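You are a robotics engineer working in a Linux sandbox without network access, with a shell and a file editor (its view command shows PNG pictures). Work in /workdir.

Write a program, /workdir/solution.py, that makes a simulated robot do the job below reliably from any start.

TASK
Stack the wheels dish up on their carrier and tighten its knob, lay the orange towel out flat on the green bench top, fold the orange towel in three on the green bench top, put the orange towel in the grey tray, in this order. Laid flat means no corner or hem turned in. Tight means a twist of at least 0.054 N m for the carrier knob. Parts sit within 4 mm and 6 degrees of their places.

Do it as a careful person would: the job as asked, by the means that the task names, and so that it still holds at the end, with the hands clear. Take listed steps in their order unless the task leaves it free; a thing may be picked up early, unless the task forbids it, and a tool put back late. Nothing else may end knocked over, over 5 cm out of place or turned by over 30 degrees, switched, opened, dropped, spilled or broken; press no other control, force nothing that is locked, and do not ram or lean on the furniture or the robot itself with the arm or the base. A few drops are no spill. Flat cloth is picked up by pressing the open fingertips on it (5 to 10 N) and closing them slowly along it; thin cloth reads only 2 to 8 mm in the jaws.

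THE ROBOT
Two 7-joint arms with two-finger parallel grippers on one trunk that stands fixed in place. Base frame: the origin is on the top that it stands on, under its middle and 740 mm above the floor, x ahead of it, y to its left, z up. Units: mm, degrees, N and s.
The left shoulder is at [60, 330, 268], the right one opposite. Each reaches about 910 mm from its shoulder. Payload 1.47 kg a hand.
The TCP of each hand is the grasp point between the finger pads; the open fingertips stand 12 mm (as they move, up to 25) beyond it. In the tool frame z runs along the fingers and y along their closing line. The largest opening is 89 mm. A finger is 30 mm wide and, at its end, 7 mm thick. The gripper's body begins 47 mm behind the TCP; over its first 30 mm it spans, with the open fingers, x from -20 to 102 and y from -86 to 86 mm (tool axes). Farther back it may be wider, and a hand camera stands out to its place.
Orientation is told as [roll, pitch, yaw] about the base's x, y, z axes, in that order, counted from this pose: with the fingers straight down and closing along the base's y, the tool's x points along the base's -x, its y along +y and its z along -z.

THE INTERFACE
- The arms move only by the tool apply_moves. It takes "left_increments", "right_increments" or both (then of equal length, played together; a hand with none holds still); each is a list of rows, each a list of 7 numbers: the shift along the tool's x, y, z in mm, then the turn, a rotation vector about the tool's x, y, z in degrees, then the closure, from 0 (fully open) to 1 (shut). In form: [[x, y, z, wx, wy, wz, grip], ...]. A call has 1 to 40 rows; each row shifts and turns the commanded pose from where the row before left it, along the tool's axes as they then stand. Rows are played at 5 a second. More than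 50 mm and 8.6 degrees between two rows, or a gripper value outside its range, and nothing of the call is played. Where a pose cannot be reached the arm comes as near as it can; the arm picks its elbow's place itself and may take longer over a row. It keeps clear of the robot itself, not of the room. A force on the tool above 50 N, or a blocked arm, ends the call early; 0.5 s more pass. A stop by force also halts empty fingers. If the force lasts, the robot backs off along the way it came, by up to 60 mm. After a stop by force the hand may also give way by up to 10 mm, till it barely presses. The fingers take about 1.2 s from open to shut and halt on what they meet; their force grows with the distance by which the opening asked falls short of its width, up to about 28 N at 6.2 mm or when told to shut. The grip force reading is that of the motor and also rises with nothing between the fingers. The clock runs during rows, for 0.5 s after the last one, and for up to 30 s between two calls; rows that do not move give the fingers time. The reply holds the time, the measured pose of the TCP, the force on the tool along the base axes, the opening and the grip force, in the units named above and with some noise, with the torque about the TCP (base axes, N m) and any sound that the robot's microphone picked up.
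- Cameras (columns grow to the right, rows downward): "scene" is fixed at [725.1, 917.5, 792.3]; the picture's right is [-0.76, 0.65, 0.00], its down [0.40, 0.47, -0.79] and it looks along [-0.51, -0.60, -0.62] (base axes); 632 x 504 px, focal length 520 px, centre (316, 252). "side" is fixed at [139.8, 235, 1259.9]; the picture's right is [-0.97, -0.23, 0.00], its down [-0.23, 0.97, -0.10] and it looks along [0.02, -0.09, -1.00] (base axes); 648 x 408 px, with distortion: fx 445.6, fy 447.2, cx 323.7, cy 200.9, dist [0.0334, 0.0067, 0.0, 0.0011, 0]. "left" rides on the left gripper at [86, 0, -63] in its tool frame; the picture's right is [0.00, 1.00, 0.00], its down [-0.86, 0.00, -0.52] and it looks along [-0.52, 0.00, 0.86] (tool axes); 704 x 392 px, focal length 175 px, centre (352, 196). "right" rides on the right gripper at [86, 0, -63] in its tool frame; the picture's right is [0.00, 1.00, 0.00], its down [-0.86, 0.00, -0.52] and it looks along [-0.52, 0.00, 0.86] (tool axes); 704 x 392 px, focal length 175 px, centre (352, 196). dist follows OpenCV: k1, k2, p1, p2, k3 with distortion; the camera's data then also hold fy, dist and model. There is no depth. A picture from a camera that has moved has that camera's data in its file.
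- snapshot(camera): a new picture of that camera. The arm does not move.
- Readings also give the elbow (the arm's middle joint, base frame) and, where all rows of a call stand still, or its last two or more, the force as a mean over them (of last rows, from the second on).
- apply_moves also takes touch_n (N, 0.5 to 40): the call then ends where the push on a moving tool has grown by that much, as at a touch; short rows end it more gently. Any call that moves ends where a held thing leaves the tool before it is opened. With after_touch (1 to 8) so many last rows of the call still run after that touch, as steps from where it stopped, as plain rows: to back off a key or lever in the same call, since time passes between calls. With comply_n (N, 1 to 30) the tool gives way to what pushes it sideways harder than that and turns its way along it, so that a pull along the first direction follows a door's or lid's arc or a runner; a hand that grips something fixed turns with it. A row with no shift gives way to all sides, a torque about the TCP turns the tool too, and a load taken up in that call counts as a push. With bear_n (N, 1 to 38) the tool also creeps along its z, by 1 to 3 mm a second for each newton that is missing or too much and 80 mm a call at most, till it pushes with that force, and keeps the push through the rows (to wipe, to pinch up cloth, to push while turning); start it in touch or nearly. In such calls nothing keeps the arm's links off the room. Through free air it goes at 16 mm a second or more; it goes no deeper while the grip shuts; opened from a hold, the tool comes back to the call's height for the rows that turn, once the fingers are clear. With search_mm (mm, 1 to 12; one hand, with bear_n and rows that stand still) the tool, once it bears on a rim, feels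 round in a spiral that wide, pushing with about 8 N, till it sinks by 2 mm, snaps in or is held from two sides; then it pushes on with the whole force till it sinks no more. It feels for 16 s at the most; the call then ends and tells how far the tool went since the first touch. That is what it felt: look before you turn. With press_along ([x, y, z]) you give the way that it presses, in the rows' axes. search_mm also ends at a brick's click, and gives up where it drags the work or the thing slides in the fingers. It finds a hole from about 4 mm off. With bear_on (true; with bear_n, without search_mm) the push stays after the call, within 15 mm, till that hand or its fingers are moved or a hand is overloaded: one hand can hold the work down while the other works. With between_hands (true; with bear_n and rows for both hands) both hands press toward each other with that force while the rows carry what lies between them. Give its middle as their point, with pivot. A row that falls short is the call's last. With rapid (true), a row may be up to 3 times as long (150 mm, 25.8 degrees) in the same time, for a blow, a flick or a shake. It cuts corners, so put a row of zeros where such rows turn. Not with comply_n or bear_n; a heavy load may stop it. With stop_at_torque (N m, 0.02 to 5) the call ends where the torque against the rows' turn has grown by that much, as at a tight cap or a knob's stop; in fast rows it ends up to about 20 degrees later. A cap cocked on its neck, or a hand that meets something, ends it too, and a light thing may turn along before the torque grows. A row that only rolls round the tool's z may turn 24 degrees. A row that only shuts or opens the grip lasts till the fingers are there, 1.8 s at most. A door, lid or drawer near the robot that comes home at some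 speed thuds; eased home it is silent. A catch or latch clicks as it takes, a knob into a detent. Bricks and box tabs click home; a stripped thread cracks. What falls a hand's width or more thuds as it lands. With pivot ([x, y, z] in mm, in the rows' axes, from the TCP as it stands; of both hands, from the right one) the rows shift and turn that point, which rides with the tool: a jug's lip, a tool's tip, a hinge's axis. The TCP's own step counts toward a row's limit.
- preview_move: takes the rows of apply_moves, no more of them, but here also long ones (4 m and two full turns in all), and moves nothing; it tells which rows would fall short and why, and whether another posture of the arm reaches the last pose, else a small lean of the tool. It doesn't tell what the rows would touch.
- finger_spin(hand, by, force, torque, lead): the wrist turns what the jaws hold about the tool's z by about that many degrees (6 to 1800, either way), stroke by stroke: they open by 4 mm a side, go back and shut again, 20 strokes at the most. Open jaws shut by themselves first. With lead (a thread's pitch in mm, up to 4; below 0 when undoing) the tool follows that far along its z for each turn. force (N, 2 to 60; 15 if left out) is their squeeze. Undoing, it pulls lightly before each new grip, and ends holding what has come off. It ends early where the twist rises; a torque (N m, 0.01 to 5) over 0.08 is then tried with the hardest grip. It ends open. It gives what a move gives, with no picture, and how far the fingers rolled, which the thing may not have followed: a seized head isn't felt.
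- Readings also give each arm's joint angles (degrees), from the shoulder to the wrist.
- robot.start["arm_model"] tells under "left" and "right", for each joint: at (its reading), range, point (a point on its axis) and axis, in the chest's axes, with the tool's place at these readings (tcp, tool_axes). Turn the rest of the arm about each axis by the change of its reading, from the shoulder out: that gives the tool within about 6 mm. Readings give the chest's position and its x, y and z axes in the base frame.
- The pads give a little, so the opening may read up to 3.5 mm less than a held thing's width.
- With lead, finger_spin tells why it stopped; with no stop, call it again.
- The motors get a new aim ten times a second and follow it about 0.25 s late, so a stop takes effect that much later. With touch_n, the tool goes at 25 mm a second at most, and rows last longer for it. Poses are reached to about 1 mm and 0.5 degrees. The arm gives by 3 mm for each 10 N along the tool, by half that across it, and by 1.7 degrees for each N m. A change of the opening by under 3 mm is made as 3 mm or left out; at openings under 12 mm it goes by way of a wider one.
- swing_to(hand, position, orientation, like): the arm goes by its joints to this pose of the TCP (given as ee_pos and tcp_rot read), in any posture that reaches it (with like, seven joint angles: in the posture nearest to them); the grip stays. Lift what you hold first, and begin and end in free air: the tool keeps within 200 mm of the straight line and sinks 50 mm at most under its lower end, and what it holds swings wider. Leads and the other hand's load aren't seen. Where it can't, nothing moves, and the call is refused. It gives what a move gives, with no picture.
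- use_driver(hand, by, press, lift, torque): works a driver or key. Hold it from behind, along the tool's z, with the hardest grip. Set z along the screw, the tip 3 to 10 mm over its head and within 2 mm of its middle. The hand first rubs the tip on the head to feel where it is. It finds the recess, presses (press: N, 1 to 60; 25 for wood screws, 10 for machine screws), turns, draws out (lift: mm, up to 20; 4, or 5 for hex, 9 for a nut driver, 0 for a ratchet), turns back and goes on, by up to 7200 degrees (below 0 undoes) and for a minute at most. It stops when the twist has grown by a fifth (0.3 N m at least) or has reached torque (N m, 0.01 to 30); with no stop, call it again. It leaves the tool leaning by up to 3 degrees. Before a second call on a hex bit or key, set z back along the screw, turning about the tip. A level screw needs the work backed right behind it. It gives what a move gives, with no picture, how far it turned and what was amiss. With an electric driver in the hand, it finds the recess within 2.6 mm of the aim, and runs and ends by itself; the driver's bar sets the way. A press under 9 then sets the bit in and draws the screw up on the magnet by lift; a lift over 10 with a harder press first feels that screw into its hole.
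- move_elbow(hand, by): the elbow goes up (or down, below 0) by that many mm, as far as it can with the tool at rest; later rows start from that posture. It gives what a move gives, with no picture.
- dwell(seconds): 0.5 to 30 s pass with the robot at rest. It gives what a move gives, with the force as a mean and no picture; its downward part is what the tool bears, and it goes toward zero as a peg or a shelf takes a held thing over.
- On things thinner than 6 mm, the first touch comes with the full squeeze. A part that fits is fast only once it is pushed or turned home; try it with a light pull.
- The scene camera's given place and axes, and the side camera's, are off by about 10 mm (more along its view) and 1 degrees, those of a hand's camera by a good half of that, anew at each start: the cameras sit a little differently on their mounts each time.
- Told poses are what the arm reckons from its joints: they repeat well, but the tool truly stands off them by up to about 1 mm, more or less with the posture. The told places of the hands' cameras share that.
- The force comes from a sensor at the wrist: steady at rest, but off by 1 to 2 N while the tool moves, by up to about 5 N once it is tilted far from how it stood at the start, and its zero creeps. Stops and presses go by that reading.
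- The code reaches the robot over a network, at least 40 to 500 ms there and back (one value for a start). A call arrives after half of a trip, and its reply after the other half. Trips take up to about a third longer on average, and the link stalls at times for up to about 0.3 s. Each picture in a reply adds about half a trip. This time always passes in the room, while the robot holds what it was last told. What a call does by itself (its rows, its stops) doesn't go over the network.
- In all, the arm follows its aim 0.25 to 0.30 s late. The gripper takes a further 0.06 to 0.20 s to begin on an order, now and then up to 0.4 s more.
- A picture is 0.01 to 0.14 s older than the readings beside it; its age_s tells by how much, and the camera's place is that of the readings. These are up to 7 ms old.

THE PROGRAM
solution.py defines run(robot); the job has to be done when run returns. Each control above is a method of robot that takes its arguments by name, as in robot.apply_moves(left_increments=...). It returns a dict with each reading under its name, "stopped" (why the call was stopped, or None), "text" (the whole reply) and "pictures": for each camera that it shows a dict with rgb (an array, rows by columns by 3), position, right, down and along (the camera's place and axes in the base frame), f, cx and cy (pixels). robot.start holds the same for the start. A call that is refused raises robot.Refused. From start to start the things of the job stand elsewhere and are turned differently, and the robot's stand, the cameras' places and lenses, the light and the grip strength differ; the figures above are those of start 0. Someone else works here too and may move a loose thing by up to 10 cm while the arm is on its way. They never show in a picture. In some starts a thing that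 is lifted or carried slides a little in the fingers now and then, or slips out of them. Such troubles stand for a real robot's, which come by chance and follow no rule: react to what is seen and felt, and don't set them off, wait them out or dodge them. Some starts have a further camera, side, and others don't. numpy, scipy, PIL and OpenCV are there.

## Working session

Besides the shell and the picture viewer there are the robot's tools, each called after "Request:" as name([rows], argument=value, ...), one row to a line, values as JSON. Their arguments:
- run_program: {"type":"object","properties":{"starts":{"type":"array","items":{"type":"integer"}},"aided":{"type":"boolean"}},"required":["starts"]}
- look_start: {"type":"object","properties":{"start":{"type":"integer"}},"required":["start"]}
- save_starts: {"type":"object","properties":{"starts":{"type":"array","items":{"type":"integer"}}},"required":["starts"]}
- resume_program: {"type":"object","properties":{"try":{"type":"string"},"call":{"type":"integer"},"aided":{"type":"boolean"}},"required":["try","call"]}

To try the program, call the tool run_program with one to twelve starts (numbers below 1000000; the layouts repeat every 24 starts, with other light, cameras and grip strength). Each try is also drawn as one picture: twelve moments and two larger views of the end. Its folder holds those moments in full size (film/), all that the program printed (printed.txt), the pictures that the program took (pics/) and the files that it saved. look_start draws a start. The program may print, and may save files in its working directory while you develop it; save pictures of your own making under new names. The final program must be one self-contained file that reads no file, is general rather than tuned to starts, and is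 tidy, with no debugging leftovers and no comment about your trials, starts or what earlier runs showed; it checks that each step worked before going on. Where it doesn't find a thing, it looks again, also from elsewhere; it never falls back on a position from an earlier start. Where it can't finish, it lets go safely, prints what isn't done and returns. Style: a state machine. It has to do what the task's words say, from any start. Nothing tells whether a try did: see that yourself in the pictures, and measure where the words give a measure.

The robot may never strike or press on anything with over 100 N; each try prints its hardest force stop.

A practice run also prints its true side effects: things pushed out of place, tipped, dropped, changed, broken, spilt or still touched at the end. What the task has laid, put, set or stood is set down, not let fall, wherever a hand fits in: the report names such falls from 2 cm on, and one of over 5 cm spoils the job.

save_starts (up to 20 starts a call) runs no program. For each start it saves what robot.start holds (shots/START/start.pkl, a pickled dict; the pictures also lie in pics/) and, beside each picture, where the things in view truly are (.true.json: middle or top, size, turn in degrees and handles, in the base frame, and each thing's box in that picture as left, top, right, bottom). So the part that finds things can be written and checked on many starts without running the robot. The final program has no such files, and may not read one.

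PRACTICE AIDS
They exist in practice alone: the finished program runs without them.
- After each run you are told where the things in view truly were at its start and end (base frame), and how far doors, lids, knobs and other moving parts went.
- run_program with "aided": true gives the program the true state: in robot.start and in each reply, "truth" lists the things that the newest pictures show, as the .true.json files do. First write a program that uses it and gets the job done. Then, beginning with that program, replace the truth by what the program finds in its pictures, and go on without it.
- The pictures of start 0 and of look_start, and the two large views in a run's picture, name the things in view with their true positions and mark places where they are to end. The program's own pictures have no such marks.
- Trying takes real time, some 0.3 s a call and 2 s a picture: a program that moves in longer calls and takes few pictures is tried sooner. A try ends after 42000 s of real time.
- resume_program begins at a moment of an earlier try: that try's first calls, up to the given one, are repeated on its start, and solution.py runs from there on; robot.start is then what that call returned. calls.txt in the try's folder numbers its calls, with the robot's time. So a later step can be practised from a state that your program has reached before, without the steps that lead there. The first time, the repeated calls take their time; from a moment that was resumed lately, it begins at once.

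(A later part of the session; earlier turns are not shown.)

```bash
cd /workdir; cat src/d_wheels.py
```

```text
# ------------------------------------------------------------------------- the wheels and knob

class State(Enum):
    SURVEY = auto()
    CHECK_CARRIER = auto()
    PICK_PART = auto()
    TURN_OVER = auto()
    SET_ASIDE = auto()
    BRING_OVER_ROD = auto()
    THREAD_WHEEL = auto()
    TAKE_OFF_WHEEL = auto()
    START_KNOB = auto()
    TIGHTEN_KNOB = auto()
    CHECK_TOWEL = auto()
    LIFT_TOWEL = auto()
    REGAIN_TOWEL = auto()
    LAY_TOWEL = auto()
    SMOOTH_TOWEL = auto()
    BRUSH_CORNER = auto()
    FOLD_TOWEL = auto()
    SCOOP_TOWEL = auto()
    STOW_TOWEL = auto()
    CHECK_TRAY = auto()
    FREE_HANDS = auto()
    DONE = auto()


# A kind of part: its size, where its middle lies in the jaws, and how wide they open round it.
Part = namedtuple("Part", "name radius height offset opening mask")
WHEEL = Part("wheel", WHEEL_RADIUS, WHEEL_HEIGHT, (-1.0, 0.0, 18.5), OPEN, View.hub_mask)
KNOB = Part("knob", KNOB_RADIUS, KNOB_HEIGHT, (0.0, 0.0, 20.0), 62.0, View.knob_mask)
Grasp = namedtuple("Grasp", "part hand tilt")

ROD_CLEARING_TILT = 22.0  # lets the rod pass the palm while the lower two wheels go down
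ANY_TILT = (0.0, 11.0, -12.0, ROD_CLEARING_TILT, -25.0, 32.0)
BORE_LEVEL = ROD_TOP - 22.0  # of a wheel's underside, when the rod has passed its hollow back and meets the dish
KNOB_TORQUE = 0.08
KNOB_GRIP_LEVEL = STACK_TOP + 32.0  # keeps the fingertips off the top wheel
THREAD_TURNS = 6.3
TURNING_TILTS = np.linspace(-52.0, 33.0, 5)

# A loose part that is not upright: by how many quarter turns, and the bearing of its axis if that is known.
Toppled = namedtuple("Toppled", "part place quarters axis", defaults=(None,))


def grasp_offset(grasp):
    """Where the part's middle lies in the tool frame; a steep grasp keeps the fingertips off the bench."""
    part, slant = grasp.part, math.radians(abs(grasp.tilt))
    deepest = (part.height / 2 - 2.5 - 15.0 * math.sin(slant)) / math.cos(slant)
    return part.offset[:2] + (max(part.offset[2], tip_length(2 * part.radius) - deepest),)


def grasp_pose(grasp, place, bottom, heading):
    """The pose(s) that hold the part level over the place, with its underside at the given height."""
    middle = at_height(place, bottom + grasp.part.height / 2)
    return pose_holding(middle, grasp_offset(grasp), heading, compass(heading) * grasp.tilt)


def quarter_turn(part, place, heading, is_lying):
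    """The poses that tip a part a quarter turn about the closing line, held by the corners of the fingertips."""
    flat, slant = part.height / 2, math.radians(-TURNING_TILTS[0])
    before, after = (part.radius, flat) if is_lying else (flat, part.radius)
    to_corner = min((before - 2.5 - 3.5 * math.cos(slant)) / math.sin(slant), 15.0)
    offset = (to_corner - 15.0, 0.0, tip_length(2 * part.radius) - 3.5)
    heights = (before, *[part.radius + 12.0] * 3, after + 6.0)
    return np.stack([pose_holding(at_height(place, z), offset, heading, compass(heading) * tilt)
                     for z, tilt in zip(heights, TURNING_TILTS)])


def attempt_key(grasp, place):
    return (grasp, *np.round(place / 40.0))


class CarrierWork:
    """The states that stack the wheels and screw the knob down."""

    def __init__(self, cell):
        self.cell, self.arms = cell, cell.arms
        self.grasp = self.picked_at = self.toppled = None
        self.attempts = Counter()  # of each grasp at each place, since the last part went on
        self.knob_is_on = self.knob_is_tight = False

    # Planning.

    def best_heading(self, grasp, place, bottoms):
        """(room, heading) for holding the part over the place at each of the heights."""
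        headings = azimuth(grasp.hand, place) + HEADINGS
        present = self.arms.aim[grasp.hand][3]
        headings[np.abs(headings - present).argmin()] = np.clip(present, headings[0], headings[-1])
        poses = np.stack([grasp_pose(grasp, place, bottom, headings) for bottom in bottoms])
        blocks = self.cell.blocks(but=place)
        room = Body(grasp.hand, poses, grasp.part.opening).room(blocks).min(0)
        score = np.minimum(room, 24.0) - 0.02 * np.abs(headings - present)
        if self.cell.towel is not None:
            heap = Block(self.cell.towel, 140.0, 60.0)
            score += 0.1 * np.minimum(heap.distance(point_on(poses[0], CAMERA)) - 30.0, 0.0)
        return room[score.argmax()], headings[score.argmax()]

    def pick_heading(self, grasp, place):
        return self.best_heading(grasp, place, (0.0, 50.0))

    def seat(self):
        return FOOT_HEIGHT + self.cell.stacked * WHEEL_HEIGHT

    def rod_heading(self, grasp):
        return self.best_heading(grasp, self.cell.carrier, (self.seat(), ROD_TOP + 20.0))

    def plan_turn(self, toppled):
        """(room, hand, heading) for turning a part over where it lies; the wrist swings best across the arm."""
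        options = []
        for hand in HANDS:
            headings = azimuth(hand, toppled.place) + HEADINGS
            poses = np.concatenate([quarter_turn(toppled.part, toppled.place, headings, is_lying) for is_lying in (False, True)])
            room = Body(hand, poses, toppled.part.opening).room(self.cell.blocks(but=toppled.place)).min(0)
            room -= np.maximum(60.0 - np.abs(HEADINGS), 0.0)
            if toppled.axis is not None:
                room -= np.maximum(np.abs(wrap(headings - toppled.axis, 180.0)) - 15.0, 0.0)
            if self.cell.towel is not None:
                room = np.minimum(room, length(point_on(poses[-1], CAMERA)[:, :2] - self.cell.towel) - 120.0)
            score = np.minimum(room, 6.0) - 0.1 * np.abs(np.abs(HEADINGS) - 105.0)
            score -= 0.02 * abs(length(toppled.place - SHOULDER[hand][:2]) - 450.0)
            options.append((score.max(), room[score.argmax()], hand, headings[score.argmax()]))
        return max(options)[1:]

    def tilts_for_rod(self):
        if self.cell.stacked == WHEEL_COUNT:
            return (0.0,)
        return (ROD_CLEARING_TILT,) if self.cell.stacked < 2 else ANY_TILT[:-1]

    def choose_spot(self):
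        """A free spot where the held part can be set down, and taken up again for the rod."""
        cell, part = self.cell, self.grasp.part
        onward = max((Grasp(part, hand, tilt) for hand in HANDS for tilt in self.tilts_for_rod()),
                     key=lambda grasp: self.rod_heading(grasp)[0])
        spots = level_grid((130.0, -260.0), (471.0, 521.0), 20.0, 0.0).reshape(-1, 3)[:, :2]
        free = cell.clearance(spots)
        if cell.towel is not None:
            free = np.minimum(free, length(spots - cell.towel) - 140.0)
        reach = np.maximum(*[np.abs(length(spots - SHOULDER[grasp.hand][:2]) - 450.0) for grasp in (self.grasp, onward)])
        merit = np.minimum(free, 85.0) - 0.03 * length(spots - MID_BENCH) - 0.5 * np.maximum(reach - 190.0, 0.0)

        def room(spot):
            turning = self.plan_turn(self.toppled._replace(place=spot, axis=None))[0] + 5.0 if self.toppled else math.inf
            return min(self.pick_heading(self.grasp, spot)[0], self.pick_heading(onward, spot)[0], turning, 10.0)

        return max(spots[np.argsort(-merit)[:15]], key=room)

    def choose_grasp(self):
        """(grasp, place, whether the part can go to the rod in that grasp)."""
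        part, places = (KNOB, [self.cell.knob]) if self.cell.stacked == WHEEL_COUNT else (WHEEL, self.cell.wheels)
        grasps = [Grasp(part, hand, tilt) for hand in HANDS for tilt in ANY_TILT]
        at_rod = {grasp: self.rod_heading(grasp)[0] for grasp in grasps if grasp.tilt in self.tilts_for_rod()}
        enough = min(max(at_rod.values()) - 1.0, 6.0)
        options = []
        for grasp in grasps:
            for place in places:
                room = self.pick_heading(grasp, place)[0]
                direct = at_rod.get(grasp, -math.inf) >= enough and room >= 4.0
                score = (100.0 * direct + min(room, at_rod[grasp] if direct else room, 20.0) - 0.1 * abs(grasp.tilt)
                         - 0.01 * length(place - self.cell.carrier) - 0.005 * length(place - self.arms.aim[grasp.hand][:2])
                         - 60.0 * max(self.attempts[attempt_key(grasp, place)] - 1, 0))
                options += [(score, grasp, place, direct)] * int(room > -12.0)
        if not options:
            raise Setback(f"the {part.name} is out of reach")
        return max(options, key=lambda option: option[0])[1:]

    # Sensing.

    def holds_part(self):
        grasp = self.grasp
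        least = grasp and (grasp.part.height if self.toppled else 2 * grasp.part.radius)
        return bool(grasp) and self.arms.holds(grasp.hand) and least - 5.0 < self.arms.width(grasp.hand) < 2 * grasp.part.radius + 5.0

    def place_in_jaws(self, view):
        """The pixel in the middle of the held part's coloured face."""
        face = point_on(self.arms.pose(self.grasp.hand), np.add(grasp_offset(self.grasp), (0, 0, -10)))
        return patch_middle(self.grasp.part.mask(view), view.project(face))

    def underside(self):
        return point_on(self.arms.pose(self.grasp.hand), grasp_offset(self.grasp))[2] - self.grasp.part.height / 2

    def lower_to(self, bottom, step, force):
        hand = self.grasp.hand
        drop = self.underside() - bottom + self.arms.aim[hand][2] - self.arms.pose(hand)[2]
        return self.arms.move(hand, raised(self.arms.aim[hand], -drop), step=step, touch_n=force)

    def find_rod(self, level):
        """Dab the part down at places round the aim until it sinks past this level, with the rod in its bore."""
        hand, tip_level = self.grasp.hand, level
        over = raised(self.arms.aim[hand], max(level + 5.0 - self.underside(), 1.0))
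        near, far = compass(np.arange(0.0, 720.0, 144.0)), compass(np.arange(30.0, 360.0, 45.0))
        for offset in [(0.0, 0.0), *(1.3 * near), *(2.4 * far), (0.0, 0.0)]:
            self.arms.move(hand, shifted(over, offset))
            touched = self.lower_to(level - 9.0, 1.5, 5.0)
            print("DEV dab", self.underside().round(1))
            if not self.holds_part() or self.grasp.part is KNOB and not touched:
                return False
            if self.underside() < tip_level - 2.5:
                return True
            tip_level = np.clip(self.underside(), tip_level, level + 2.0)
        return False

    def let_go(self, rise):
        hand, opening = self.grasp.hand, min(2 * self.grasp.part.radius + 22.0, OPEN)
        self.arms.move(hand, self.arms.aim[hand], raised(self.arms.aim[hand], rise), opening=opening, step=25.0)

    # States.

    def check_carrier(self):
        cell = self.cell
        view = cell.look_down_on([cell.carrier], 205.0, hands=[self.grasp.hand] if self.grasp else HANDS)
        if not cell.see_carrier(view):
            raise Setback("the carrier is not where it was")
        self.knob_is_on = any(ring_share(view, view.knob_mask(), cell.carrier, 10.0, STACK_TOP + KNOB_HEIGHT + rise) > 0.7
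                              for rise in (0.0, 8.0)) and cell.stacked == WHEEL_COUNT
        if self.knob_is_on:
            return State.CHECK_TOWEL if self.knob_is_tight else State.TIGHTEN_KNOB
        cell.stacked, self.knob_is_tight = count_stack(view, cell.carrier), False
        if cell.stacked < WHEEL_COUNT and not cell.wheels:
            raise Setback("no loose wheel is in view")
        if cell.stacked == WHEEL_COUNT and cell.knob is None:
            raise Setback("the knob is not in view")
        return State.PICK_PART

    def pick_part(self):
        cell, arms = self.cell, self.arms
        grasp, place, direct = self.choose_grasp()
        part, hand = grasp.part, grasp.hand
        heading = self.pick_heading(grasp, place)[1]
        self.attempts[attempt_key(grasp, place)] += 1
        cell.go({hand: grasp_pose(grasp, place, 42.0, heading)}, opening=part.opening)
        seen, quarters = (cell.see_wheel if part is WHEEL else cell.see_knob)(hand, place)
        if length(seen - place) > 9.0:
            return State.PICK_PART
        axis = self.toppled.axis if self.toppled and quarters == 1 else None
        self.toppled = Toppled(part, seen, quarters, axis) if quarters else None
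        if self.toppled and (part is WHEEL or grasp.tilt == 0.0) and self.plan_turn(self.toppled)[0] > 0.0:
            return State.TURN_OVER
        self.grasp, pose = grasp, grasp_pose(grasp, seen, 0.0, heading)
        arms.settle(hand, raised(pose, 24.0))
        if arms.move(hand, raised(arms.aim[hand], -24.0), step=5.0, touch_n=4.0):
            arms.move(hand, raised(pose, 42.0))
            return State.PICK_PART
        arms.grip(hand, 0.0)
        if not self.holds_part():
            self.let_go(42.0)
            return State.PICK_PART
        self.picked_at = self.place_in_jaws(cell.look(hand))
        cell.forget(seen)
        arms.move(hand, raised(pose, 50.0), step=20.0)
        return State.BRING_OVER_ROD if direct and not self.toppled else State.SET_ASIDE

    def turn_over(self):
        """Tip a toppled part on by quarter turns, setting it down between the open jaws after each."""
        arms, (part, place, quarters, _) = self.arms, self.toppled
        _, hand, heading = self.plan_turn(self.toppled)
        self.grasp, self.toppled = Grasp(part, hand, 0.0), None
        turns = [quarter_turn(part, place, heading, is_lying) for is_lying in (False, True)[-quarters:]]
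        print("DEV turn", hand, round(heading - azimuth(hand, place)), quarters, place.round())
        self.cell.go({hand: raised(turns[0][0], 45.0)}, opening=part.opening)
        self.attempts.clear()
        for poses in turns:
            arms.settle(hand, raised(poses[0], 30.0 if poses is turns[0] else 8.0))
            arms.move(hand, raised(arms.aim[hand], poses[0][2] - arms.pose(hand)[2]), step=4.0, touch_n=4.0)
            arms.grip(hand, 0.0)
            print("DEV turn width", arms.width(hand))
            if not self.holds_part():
                self.toppled = Toppled(part, place, 1, heading + 90.0)
                break
            if arms.move(hand, raised(poses[0], 12.0), *poses[1:], step=10.0, turn=6.0):
                break
            arms.move(hand, raised(poses[-1], -9.0), step=1.5, touch_n=3.0)
            arms.move(hand, arms.aim[hand], raised(poses[2], -6.0), opening=2 * part.radius + 14.0)
        arms.move(hand, arms.aim[hand], raised(arms.aim[hand], 50.0), opening=part.opening, step=25.0)
        return State.CHECK_CARRIER

    def set_aside(self):
        """Set the part down, to take it up anew."""
        if not self.holds_part():
            raise Setback(f"the {self.grasp.part.name} slipped out")
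        cell, grasp, spot = self.cell, self.grasp, self.choose_spot()
        cell.go({grasp.hand: grasp_pose(grasp, spot, 45.0, self.pick_heading(grasp, spot)[1])}, load=grasp.part.radius)
        self.lower_to(12.0, 5.0, 6.0)
        self.lower_to(-8.0, 2.0, 3.0)
        self.let_go(60.0)
        if grasp.part is WHEEL:
            cell.wheels.append(spot)
        else:
            cell.knob = spot
        self.toppled = None
        return State.CHECK_CARRIER

    def bring_over_rod(self):
        if not self.holds_part():
            raise Setback(f"the {self.grasp.part.name} slipped out")
        cell, grasp = self.cell, self.grasp
        expected, heading = cell.carrier, self.rod_heading(grasp)[1]
        cell.go({grasp.hand: grasp_pose(grasp, expected, ROD_TOP + 24.0, heading)}, load=grasp.part.radius)
        view = cell.look(grasp.hand)
        slid = length(self.place_in_jaws(view) - self.picked_at)
        print("DEV slid", slid, self.picked_at)
        if slid > 3.0 + 0.5 * len(self.attempts) ** 1.5 or not cell.see_carrier(view):
            return State.SET_ASIDE
        if length(cell.carrier - expected) > 9.0:
            return State.BRING_OVER_ROD
        self.arms.settle(grasp.hand, grasp_pose(grasp, cell.carrier, ROD_TOP + 5.0, heading))
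        return State.THREAD_WHEEL if grasp.part is WHEEL else State.START_KNOB

    def thread_wheel(self):
        """Lower the wheel down the rod, and push only with the rod in its bore. It is let go a hair above
        its seat, since a tyre that is pressed on the stack may spring askew."""
        cell, arms, hand, seat = self.cell, self.arms, self.grasp.hand, self.seat()
        over_rod = arms.aim[hand][2] + 19.0
        is_on = not self.lower_to(BORE_LEVEL - 9.0, 3.0, 4.0) or self.holds_part() and self.find_rod(BORE_LEVEL)
        for force in (10.0, 14.0, 18.0, 22.0):
            if is_on and self.holds_part() and self.underside() > seat + 8.0:
                self.lower_to(seat + 5.0, 5.0, force)
        if is_on and self.holds_part() and self.lower_to(seat + 2.5, 1.5, 4.0):
            arms.move(hand, raised(arms.aim[hand], 2.0))
        if not self.holds_part():
            self.let_go(over_rod - arms.aim[hand][2])
            raise Setback("the wheel slipped out")
        print("DEV seat", round(self.underside() - seat, 1))
        if not is_on or self.underside() > seat + 12.0:
            arms.move(hand, raised(arms.aim[hand], over_rod - arms.aim[hand][2]), step=10.0)
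            return State.SET_ASIDE
        self.let_go(over_rod - arms.aim[hand][2])
        self.attempts.clear()
        view = cell.look(hand)
        if cell.see_carrier(view) and hangs_askew(view, cell.carrier, cell.stacked + 1):
            return State.TAKE_OFF_WHEEL
        return State.CHECK_CARRIER

    def take_off_wheel(self):
        """Draw the wheel that hangs askew off the rod again."""
        arms, hand = self.arms, self.grasp.hand
        over_rod = arms.aim[hand]
        arms.grip(hand, WHEEL.opening)
        self.lower_to(self.seat() + 6.0, 5.0, 4.0)
        arms.grip(hand, 0.0)
        arms.move(hand, over_rod, step=5.0)
        return State.SET_ASIDE

    def start_knob(self):
        """Set the knob on the rod and run it most of the way down, in long strokes of the wrist."""
        arms, hand = self.arms, self.grasp.hand
        last, first = self.stroke_range(hand, arms.aim[hand])
        self.roll_to(first, arms.aim[hand][2])
        if not self.find_rod(ROD_TOP):
            arms.move(hand, raised(arms.aim[hand], 32.0))
            return State.SET_ASIDE
        to_turn = 360.0 * (THREAD_TURNS - 0.5)
        while True:
            stroke = min(first - last, to_turn)
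            to_turn -= stroke
            stopped = self.roll_to(first - stroke, arms.aim[hand][2] - THREAD_PITCH * stroke / 360.0,
                                   stop_at_torque=2.0 * KNOB_TORQUE)
            arms.grip(hand, 2 * KNOB_RADIUS + 15.0)
            if stopped or min(stroke, to_turn) < 45.0:
                return State.TIGHTEN_KNOB
            self.roll_to(first, max(arms.aim[hand][2], KNOB_GRIP_LEVEL))
            arms.grip(hand, 0.0)
            if not self.holds_part():
                self.let_go(40.0)
                raise Setback("the knob came off the rod")

    def tighten_knob(self):
        cell, arms = self.cell, self.arms
        self.grasp = self.grasp if self.grasp and self.grasp.part is KNOB else max(
            (Grasp(KNOB, hand, 0.0) for hand in HANDS), key=lambda grasp: self.rod_heading(grasp)[0])
        hand = self.grasp.hand
        if length(arms.aim[hand][:2] - cell.carrier) > 4.0 or self.underside() > ROD_TOP + 10.0:
            over = grasp_pose(self.grasp, cell.carrier, ROD_TOP + 30.0, self.rod_heading(self.grasp)[1])
            cell.go({hand: over}, opening=KNOB.opening)
            arms.settle(hand, over)
            self.lower_to(STACK_TOP + 3.0, 5.0, 4.0)
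        self.roll_to(np.mean(self.stroke_range(hand, arms.aim[hand])), KNOB_GRIP_LEVEL)
        reply = cell.robot.finger_spin(hand=hand, by=900, force=15, torque=KNOB_TORQUE, lead=THREAD_PITCH)
        arms.take_over(reply, hand)
        self.knob_is_tight = "twist" in (reply["stopped"] or "")
        self.let_go(40.0)
        return State.CHECK_CARRIER

    def stroke_range(self, hand, pose):
        """The least and greatest heading to which the upright hand can roll freely at this pose."""
        turns = np.arange(-360.0, 361.0, 6.0)
        poses = np.tile(pose, (len(turns), 1))
        poses[:, 3] += turns
        room = Body(hand, poses, 2 * KNOB_RADIUS + 15.0).room(self.cell.blocks(but=self.cell.carrier))
        barred = turns[room < min(room[len(turns) // 2] - 10.0, 8.0)]
        return pose[3] + barred[barred < 0].max() + 6.0, pose[3] + barred[barred > 0].min() - 6.0

    def roll_to(self, heading, z, **options):
        pose = self.arms.aim[self.grasp.hand].copy()
        pose[2:4] = z, heading
        return self.arms.move(self.grasp.hand, pose, turn=23.0, rapid=True, **options)
```

```bash
cd /workdir; cat src/e_cloth.py
```

```text
# ---------------------------------------------------------------------------- handling cloth

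TIP = (0.0, 0.0, tip_length(0.0))
PINCH_OPENING, PINCH_FORCE = 34.0, 6.5
GIVE = 0.3  # of the arm, in mm for each N
FIRM_PINCH = 1.8  # in the jaws; with less, they have only the tip of a bend, which slips out
SCOOP_TRIAL = (25.0, 65.0)  # how far a scooped end is drawn back and up, to see that it all comes along

# Where a hand pinches the cloth, and the bearing of the hem there, from the right hand to the left.
Hold = namedtuple("Hold", "point hem")

# A station is [x, y, z, bearing, span]: the middle between the fingertips that hold a hem, the
# bearing from the right hand to the left, and their distance, which is 0 for a single hand.


def pinch_options(hand, hold, floor, blocks, onward):
    """The best poses, with their scores, in which the fingers stand on the cloth and close across its hem.

    The hand is to have room there, above there, and after each of the `onward` shifts.
    """
    side, twist, tilt = (grid.ravel() for grid in np.meshgrid(
        (0.0, 180.0), np.arange(-60.0, 61.0, 15.0), np.arange(-30.0, 31.0, 7.5)))
    ahead = azimuth(hand, hold.point)
    heading = ahead + wrap(hold.hem + 90.0 - 90.0 * SIDE[hand] + side + twist - ahead)
    edge = TIP + np.outer(np.sign(tilt), (9.0, 0.0, 0.0))
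    poses = pose_holding(at_height(hold.point, floor), edge, heading, compass(heading) * tilt[:, None])
    rooms = Body(hand, np.stack([poses, raised(poses, 60.0), *(shifted(poses, by) for by in onward)]), PINCH_OPENING).room(blocks)
    scores = (np.minimum(rooms[:2].min(0) - 15.0, 0.0) + 10.0 * np.minimum(rooms[:2].min(0) - 3.0, 0.0)
              + 0.5 * np.minimum(rooms.min(0), 0.0) - 0.2 * np.abs(twist) - 0.4 * np.abs(tilt) - side / 45.0)
    best = np.argsort(-scores)[:30]
    return poses[best], scores[best]


def pinch_doubt(cell, point):
    """What speaks against a pinch here: the bench's edge, a rigid thing between the jaws, earlier misses."""
    straddled = PINCH_OPENING / 2 + 8.0 - min((block.gap(point) for block in cell.blocks()), default=math.inf)
    return 2.0 * max(18.0 - cell.bench.margin(point), 0.0) + 300.0 * (straddled > 0.0) + 15.0 * cell.misses_at(point) ** 2


def plan_clasp(cell, holds, onward=()):
    """The best clasp for these holds; its score is 0 at best."""
    options = {hand: pinch_options(hand, hold, cell.floor(hold.point), cell.blocks(), onward) for hand, hold in holds.items()}
    doubt = sum(pinch_doubt(cell, hold.point) for hold in holds.values())
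    if len(holds) == 1:
        (hand, (poses, scores)), = options.items()
        return Clasp(cell, holds, {hand: poses[0]}, scores[0] - doubt)
    (left, left_scores), (right, right_scores) = options["left"], options["right"]
    gaps = Body("left", left[:, None], PINCH_OPENING).gap_to(Body("right", right[None], PINCH_OPENING))
    scores = left_scores[:, None] + right_scores + 2.0 * np.minimum(gaps + 8.0, 0.0)
    row, column = np.unravel_index(scores.argmax(), scores.shape)
    return Clasp(cell, holds, {"left": left[row], "right": right[column]}, scores.max() - doubt)


def cheapest_chain(costs, options, start):
    """The index of one option for each step, so that their costs and the changes between them are least."""
    changes = 0.004 * length(options[:, None] - options) ** 2
    total, came_from = costs[0] + 0.004 * length(options - start) ** 2, []
    for cost in costs[1:]:
        sums = total[:, None] + changes
        came_from.append(sums.argmin(0))
        total = sums.min(0) + cost
    chain = [total.argmin()]
    for links in reversed(came_from):
        chain.append(links[chain[-1]])
    return chain[::-1]


def closely_spaced(stations, step=45.0):
    """The stations after the first, with more between those that lie far apart."""
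    stations = np.asarray(stations, float)
    counts = np.ceil(np.abs(np.diff(stations, axis=0) * [1, 1, 1, 3, 0.5]).max(1) / step + 1e-6).astype(int)
    return np.concatenate([resampled(stations[index:index + 2], count + 1)[1:] for index, count in enumerate(counts)])


class Clasp:
    """One hand or both holding a hem."""

    WRISTS = np.array([(twist, x, y) for twist in range(-75, 76, 25) for x in range(-48, 49, 12)
                       for y in range(-48, 49, 12) if math.hypot(x, y) < 55], float)
    UNTWISTED = WRISTS[WRISTS[:, 0] == 0.0]
    LEAST_SPAN = WRIST_SPAN[0]

    def __init__(self, cell, holds, poses, score=0.0):
        self.cell, self.arms, self.holds, self.poses, self.score = cell, cell.arms, holds, dict(poses), score
        self.wrists = self.WRISTS  # the twists and leans to choose from while carrying
        tips = np.array([point_on(poses[hand], TIP) for hand in HANDS if hand in poses])
        line = tips[0, :2] - tips[-1, :2]
        hem = bearing(line) if len(holds) == 2 else next(iter(holds.values())).hem
        self.station = np.array([*tips.mean(0), hem, length(line)])
        self.to_hem = {hand: poses[hand][3] - hem - wrap(hold.hem - hem) for hand, hold in holds.items()}

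    def plan(self, stations):
        """(score, path of each hand) through the stations, with the wrists turned aside no more than needed."""
        stations = closely_spaced([self.station, *stations])
        steps, twists, leans = np.arange(len(stations)), self.wrists[:, 0], self.wrists[:, 1:]
        unease = 0.05 * np.abs(twists) + (0.06 + 0.3 * (stations[:, 2:3] < 40.0)) * length(leans)
        poses, bodies, rooms, paths, scores = {}, {}, {}, {}, {}
        for hand in self.holds:
            tips = stations[:, :3] + np.pad(SIDE[hand] * stations[:, 4:] / 2 * compass(stations[:, 3]), ((0, 0), (0, 1)))
            poses[hand] = pose_holding(tips[:, None], TIP, stations[:, 3:4] + self.to_hem[hand] + twists, leans)
            bodies[hand] = Body(hand, poses[hand], PINCH_OPENING)
            rooms[hand] = np.minimum(bodies[hand].room(self.cell.blocks()), bodies[hand].span - self.LEAST_SPAN)
        for hand in (2 * list(self.holds))[:2 * len(self.holds) - 1]:
            room, start = rooms[hand], self.poses[hand][3:] - (self.station[3] + self.to_hem[hand], 0.0, 0.0)
            if OTHER[hand] in paths:
                other = Body(OTHER[hand], paths[OTHER[hand]][:, None], PINCH_OPENING)
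                room = np.minimum(room, bodies[hand].gap_to(other) + 10.0)
            chain = cheapest_chain(unease + np.maximum(12.0 - room, 0.0), self.wrists, start)
            paths[hand] = poses[hand][steps, chain]
            scores[hand] = min(room[steps, chain].min() - 8.0, 0.0) - unease[steps, chain].mean()
        return sum(scores.values()), paths

    def carry(self, stations, step=28.0):
        score, paths = self.plan(stations)
        print("DEV carry", round(score, 1), np.round(stations[-1]))
        if score < -70.0:
            raise Setback("there is no clear way for the towel")
        if len(paths) == 1:
            self.cell.make_way(*next(iter(paths.items())))
        stopped = self.arms.follow(paths, step=step)
        if stopped or any(length(self.arms.pose(hand) - path[-1]) > 22.0 for hand, path in paths.items()):
            raise Setback(stopped or "an arm fell short with the towel")
        self.station, self.poses = np.array(stations[-1], float), {hand: path[-1] for hand, path in paths.items()}

    def shift(self, *shifts, **how):
        """Move the hands alike, by each of the shifts from where they are."""
        return self.arms.follow({hand: [shifted(self.arms.aim[hand], by) for by in shifts] for hand in self.holds}, **how)

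    def is_holding(self):
        return all(self.arms.holds(hand) for hand in self.holds)

    def press(self, outline, opening, force):
        """Set the fingertips on the cloth; tell whether it still lay there."""
        cell, arms, misses = self.cell, self.arms, self.cell.missed_pinches
        cell.missed_pinches = misses + [hold.point for hold in self.holds.values()]  # until the hands have got there
        cell.go({hand: raised(pose, 60.0) for hand, pose in self.poses.items()}, opening=opening)
        hand = next(iter(self.holds))
        if not outline.is_still_in(cell.look(hand), self.holds[hand].point):
            return False
        arms.aim.update({hand: arms.pose(hand) for hand in self.holds})
        stopped = arms.follow({hand: [raised(pose, 24.0), pose] for hand, pose in self.poses.items()}, step=(18.0, 4.0))
        if stopped:
            raise Setback(stopped)
        self.bear_down(force)
        cell.missed_pinches = misses
        print("DEV pinch", [pose.round() for pose in self.poses.values()])
        return True

    def bear_down(self, force):
        arms = self.arms
        for _ in range(5):
            lack = {hand: force - arms.force(hand)[2] for hand in self.holds}
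            if max(map(abs, lack.values())) < 2.0:
                break
            arms.follow({hand: [raised(arms.aim[hand], -GIVE * lack[hand])] for hand in self.holds})

    def take(self, outline):
        """Press the open fingertips on the cloth and close them; tell whether every hand has it firmly."""
        if not self.press(outline, PINCH_OPENING, PINCH_FORCE):
            return False
        self.shift(*[(0.0, 0.0)] * 5, opening=[*np.linspace(PINCH_OPENING, 14.0, 4)[1:], 0.0, 0.0])
        print("DEV widths", [self.arms.width(hand) for hand in self.holds])
        misses = [hold.point for hand, hold in self.holds.items() if self.arms.width(hand) < FIRM_PINCH]
        if misses:
            self.cell.missed_pinches += misses
            self.let_go()
        return not misses

    def slide_range(self, way, most):
        """How far, up to `most`, the hands have room to slide this way."""
        runs = np.arange(0.0, most + 1.0, 5.0)
        shifts = np.pad(np.outer(runs, compass(way)), ((0, 0), (0, 4)))
        room = np.min([Body(hand, pose + shifts, 16.0).room(self.cell.blocks()) for hand, pose in self.poses.items()], axis=0)
        return runs[np.logical_and.accumulate(room >= min(room[0], 3.0))].max()

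    def slide(self, by):
        """Slide the fingertips along the bench, parting a little, and lift them off."""
        apart = 4.0 * compass(self.station[3])
        goals = {hand: [shifted(self.arms.aim[hand], by + SIDE[hand] * apart)] for hand in self.holds}
        self.arms.follow(goals, step=5.0, touch_n=20.0)
        self.shift((0.0, 0.0), (0.0, 0.0, 70.0), step=20.0)

    def brush(self, by):
        """Skim the fingertips over the cloth, which turns a raised flap over, and press its crease flat."""
        clear = 1.5 + GIVE * max(self.arms.force(hand)[2] for hand in self.holds)
        self.shift((0.0, 0.0, clear), (*by, clear), (*by, 0.0), step=4.0)
        self.bear_down(6.0)
        self.arms.rest(2.0)
        self.shift((0.0, 0.0, 35.0), (0.0, 0.0, 70.0), opening=[0.0, PINCH_OPENING], step=20.0)

    def stretch(self):
        """Part the hands until the hem between them is just taut."""
        arms, outward = self.arms, compass(self.station[3]) / 2
        arms.follow({hand: [shifted(arms.aim[hand], SIDE[hand] * outward * (TOWEL_LENGTH - self.station[4]))] for hand in HANDS},
                    step=3.0, touch_n=2.0)
        self.poses = dict(arms.aim)
        self.station[4] = length(point_on(self.poses["left"], TIP) - point_on(self.poses["right"], TIP)) - 4.0

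    def let_go(self):
        self.shift((0.0, 0.0), (0.0, 0.0), (0.0, 0.0, 70.0), opening=PINCH_OPENING, step=25.0)

    def remaining(self):
        """The clasp of those hands that still hold the cloth, as they stand now."""
        arms = self.arms
        poses = {hand: arms.aim[hand] for hand in self.holds if arms.holds(hand)}
        return Clasp(self.cell, {hand: Hold(pose[:2], pose[3] - self.to_hem[hand]) for hand, pose in poses.items()}, poses)


class Scoop(Clasp):
    """One hand taking all layers at the end of a folded strip: the inner finger pins them down, and the
    outer one sweeps in along the bench from beyond their edge."""

    WRISTS = Clasp.UNTWISTED
    LEAST_SPAN = WRIST_SPAN[0] + 65.0  # sweeping the end out again may bring the wrist that much nearer
    ALL_LAYERS = (5.2, 8.7)  # in the jaws; with more, a loop props them and the lower layers fall out
    SETTLING = (0.55, 1.5)  # by which the jaws close further once the layers hang; beyond that, one has slipped out

    def __init__(self, cell, hand, edge, end, side, twist, opening):
        """`end` is the bearing from the strip to its `edge`; `side` tells which finger is the inner one."""
        self.hand, self.edge, self.side, self.opening, outward = hand, edge, side, opening, compass(end + twist)
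        self.skew = 0.42 * twist - 3.0  # the strip lands askew: by its weave, and as a twisted scoop ends off its middle
        self.step_down = 2.8 if cell.floor(edge) else 4.0  # to the outer fingertip, which must not drag the tray
        beyond = edge + (4.0 + 15.0 * abs(compass(twist)[1])) * compass(end)
        pin = at_height(beyond - opening * outward, cell.floor(edge) + 3.0)
        self.gathered = (edge - pin[:2]) @ compass(end)
        heading = azimuth(hand, pin) + wrap(end + twist - 90.0 * side - azimuth(hand, pin))
        pose = pose_holding(pin, self.inner_tip(opening), heading, self.dip(opening) * outward)
        room = Body(hand, np.stack([pose, raised(pose, 60.0)]), opening).room(cell.blocks()).min()
        score = min(room - 15.0, 0.0) + 10.0 * min(room - 3.0, cell.bench.margin(beyond) - 18.0, 0.0)
        super().__init__(cell, {hand: Hold(edge, end)}, {hand: pose}, score - 15.0 * cell.misses_at(edge) ** 2)
        self.station[:3] = pin

    def inner_tip(self, opening):
        return 0.0, self.side * opening / 2, tip_length(opening)

    def dip(self, opening):
        """The lean that keeps the outer fingertip on the bench while the inner one stands on the layers."""
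        return min(math.degrees(self.step_down / (opening + 7.0)), 8.0)

    def sweep(self, openings, lean=(0.0, 0.0)):
        """Move the jaws through these openings with the inner fingertip at rest."""
        aim = self.arms.aim[self.hand]
        pin, outward = point_on(aim, self.inner_tip(max(self.arms.opening[self.hand], 7.0))), compass(aim[3] + 90.0 * self.side)
        poses = [pose_holding(pin, self.inner_tip(width), aim[3], lean + self.dip(width) * outward) for width in np.maximum(openings, 7.0)]
        self.arms.move(self.hand, *poses, opening=openings)

    def is_holding(self):
        return self.arms.holds(self.hand) and self.ALL_LAYERS[0] < self.arms.width(self.hand) < self.ALL_LAYERS[1]

    def take(self, outline):
        """Scoop the end up and lift it a little; put it back unless all its layers come along."""
        if not self.press(outline, self.opening, 7.0):
            return False
        self.sweep([*np.arange(self.opening - 4.0, 13.0, -4.0), 0.0, 0.0])
        shut = self.poses[self.hand] = self.arms.aim[self.hand]
        width = self.arms.width(self.hand)
        print("DEV scoop", self.arms.width(self.hand))
        if self.is_holding() and width > self.ALL_LAYERS[0] + self.SETTLING[0]:
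            self.shift((*(-SCOOP_TRIAL[0] * compass(self.station[3])), SCOOP_TRIAL[1]), step=16.0)
            print("DEV scoop", self.arms.width(self.hand))
            if self.is_holding() and width - self.arms.width(self.hand) < self.SETTLING[1] and not self.left_a_layer():
                return True
        self.arms.move(self.hand, raised(shut, 2.0), step=16.0)
        self.let_go(self.opening + 8.0)
        return False

    def go_on_from_here(self):
        pose = self.poses[self.hand] = self.arms.aim[self.hand]
        self.station = np.array([*point_on(pose, TIP), pose[3] - self.to_hem[self.hand], 0.0])

    def left_a_layer(self):
        """Whether cloth still lies on the bench where the lifted end was."""
        view = self.cell.look(self.hand)
        places = self.edge + turned(level_grid((-14.0, -40.0), (-5.0, 41.0), 4.0, 0.0).reshape(-1, 3)[:, :2], self.station[3])
        points = np.column_stack([places, np.full(len(places), self.cell.floor(self.edge))])
        print("DEV left", view.sample(view.towel_mask(), points, 0.0).mean().round(2), self.cell.robot.n)
        return view.sample(view.towel_mask(), points, 0.0).mean() > 0.8

    def let_go(self, opening=54.0, lean=(0.0, 0.0)):
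        """Sweep the gathered end out flat again and lift the fingers off."""
        self.sweep([*np.arange(16.0, opening, 8.0), opening], lean)
        self.shift((0.0, 0.0, 70.0), step=25.0)


def lay_stations(centre, way, hem, span, hang, gathered=27.0, drag=24.0):
    """Stations that lay a hanging cloth down round the centre, the hands going the given way.

    So much of its length is `gathered` in the jaws, and by `drag` it is drawn along once it lies.
    """
    profile = np.array([(0.0, 1.08, drag + 36.0), (0.0, 1.01, drag + 30.0), (0.21, 0.9, drag), (0.36, 0.8, drag), (0.6, 0.6, drag),
                        (0.78, 0.42, drag), (0.93, 0.18, drag), (1.0, 0.06, 24.0), (1.0, 0.012, 0.0)])
    laid, hanging, still_to_drag = profile.T
    places = centre + np.outer(laid * (hang - gathered) - still_to_drag - hang / 2, compass(way))
    return np.column_stack([places, hanging * (hang - gathered), np.broadcast_to((hem, span), places.shape)])


def approach(clasp, start, goal, hang):
    """Stations that bring a hanging cloth from one station to above another, clear of tray and carrier.
    A single hand goes round its shoulder, at a distance that keeps the elbow off the wall."""
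    stations = resampled([start, goal], 9)
    if len(clasp.holds) == 1:
        hand, = clasp.holds
        angle, reach = resampled([(azimuth(hand, end), length(end[:2] - SHOULDER[hand][:2])) for end in (start, goal)], 9).T
        stations[1:-1, :2] = (SHOULDER[hand][:2] + compass(angle) * np.maximum(reach, 330.0)[:, None])[1:-1]
    near = [Block(station[:2], 0.0, 0.0, (station[4] / 2 + 45.0, 45.0), station[3]).gap(clasp.cell.carrier) < WHEEL_RADIUS
            for station in stations]
    stations[1:-1, 2] = hang + np.where(np.convolve(near, np.ones(5), "same")[1:-1] > 0, STACK_TOP, TRAY_HEIGHT)
    climb = stations[1, 2] - start[2]
    return [raised(start, climb / 2)] * int(climb > 20.0) + list(stations[1:-1:2])


def lay_sites(cell, hang, span):
    """(score, site): the best free place to lay the towel in each of three ranges of directions,
    clear of things and with its corners in easy reach."""
    pitch, sites = 5.0, []
    grid = level_grid((-50.0, -560.0), (600.0, 620.0), pitch, 0.0)[..., :2]
    clearance, around = cell.clearance(grid).astype(np.float32), level_grid((-210, -210), (211, 211), pitch, 0.0)
    for angle in np.arange(-80.0, 81.0, 5.0):
        shape = Block((0.0, 0.0), 0.0, 0.0, (hang / 2, span / 2), angle).gap(around) < pitch / 2
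        free = cv2.erode(clearance, shape.astype(np.uint8), borderValue=-100.0)
        score = 0.6 * np.minimum(free, 50.0) + 2.5 * np.minimum(free, 18.0) - 0.1 * abs(angle) - 0.01 * length(grid - cell.towel)
        for hand, corner in zip(2 * HANDS, oblong_corners(Oblong(0.0, angle, hang, span), 15.0)):
            own, other, trunk, carrier = (length(grid + corner - place[:2]) for place in (
                SHOULDER[hand], SHOULDER[OTHER[hand]], np.zeros(2), cell.carrier))
            strains = (260.0 - own, own - 620.0, 240.0 - other, 170.0 - trunk, 150.0 - carrier)
            score -= 0.003 * sum(np.maximum(strain, 0.0) ** 2 for strain in strains)
        sites.append((score.max(), Oblong(grid.reshape(-1, 2)[score.argmax()], angle, hang, span)))
    return [max(sites[first:first + 11], key=lambda site: site[0]) for first in (0, 11, 22)]
```

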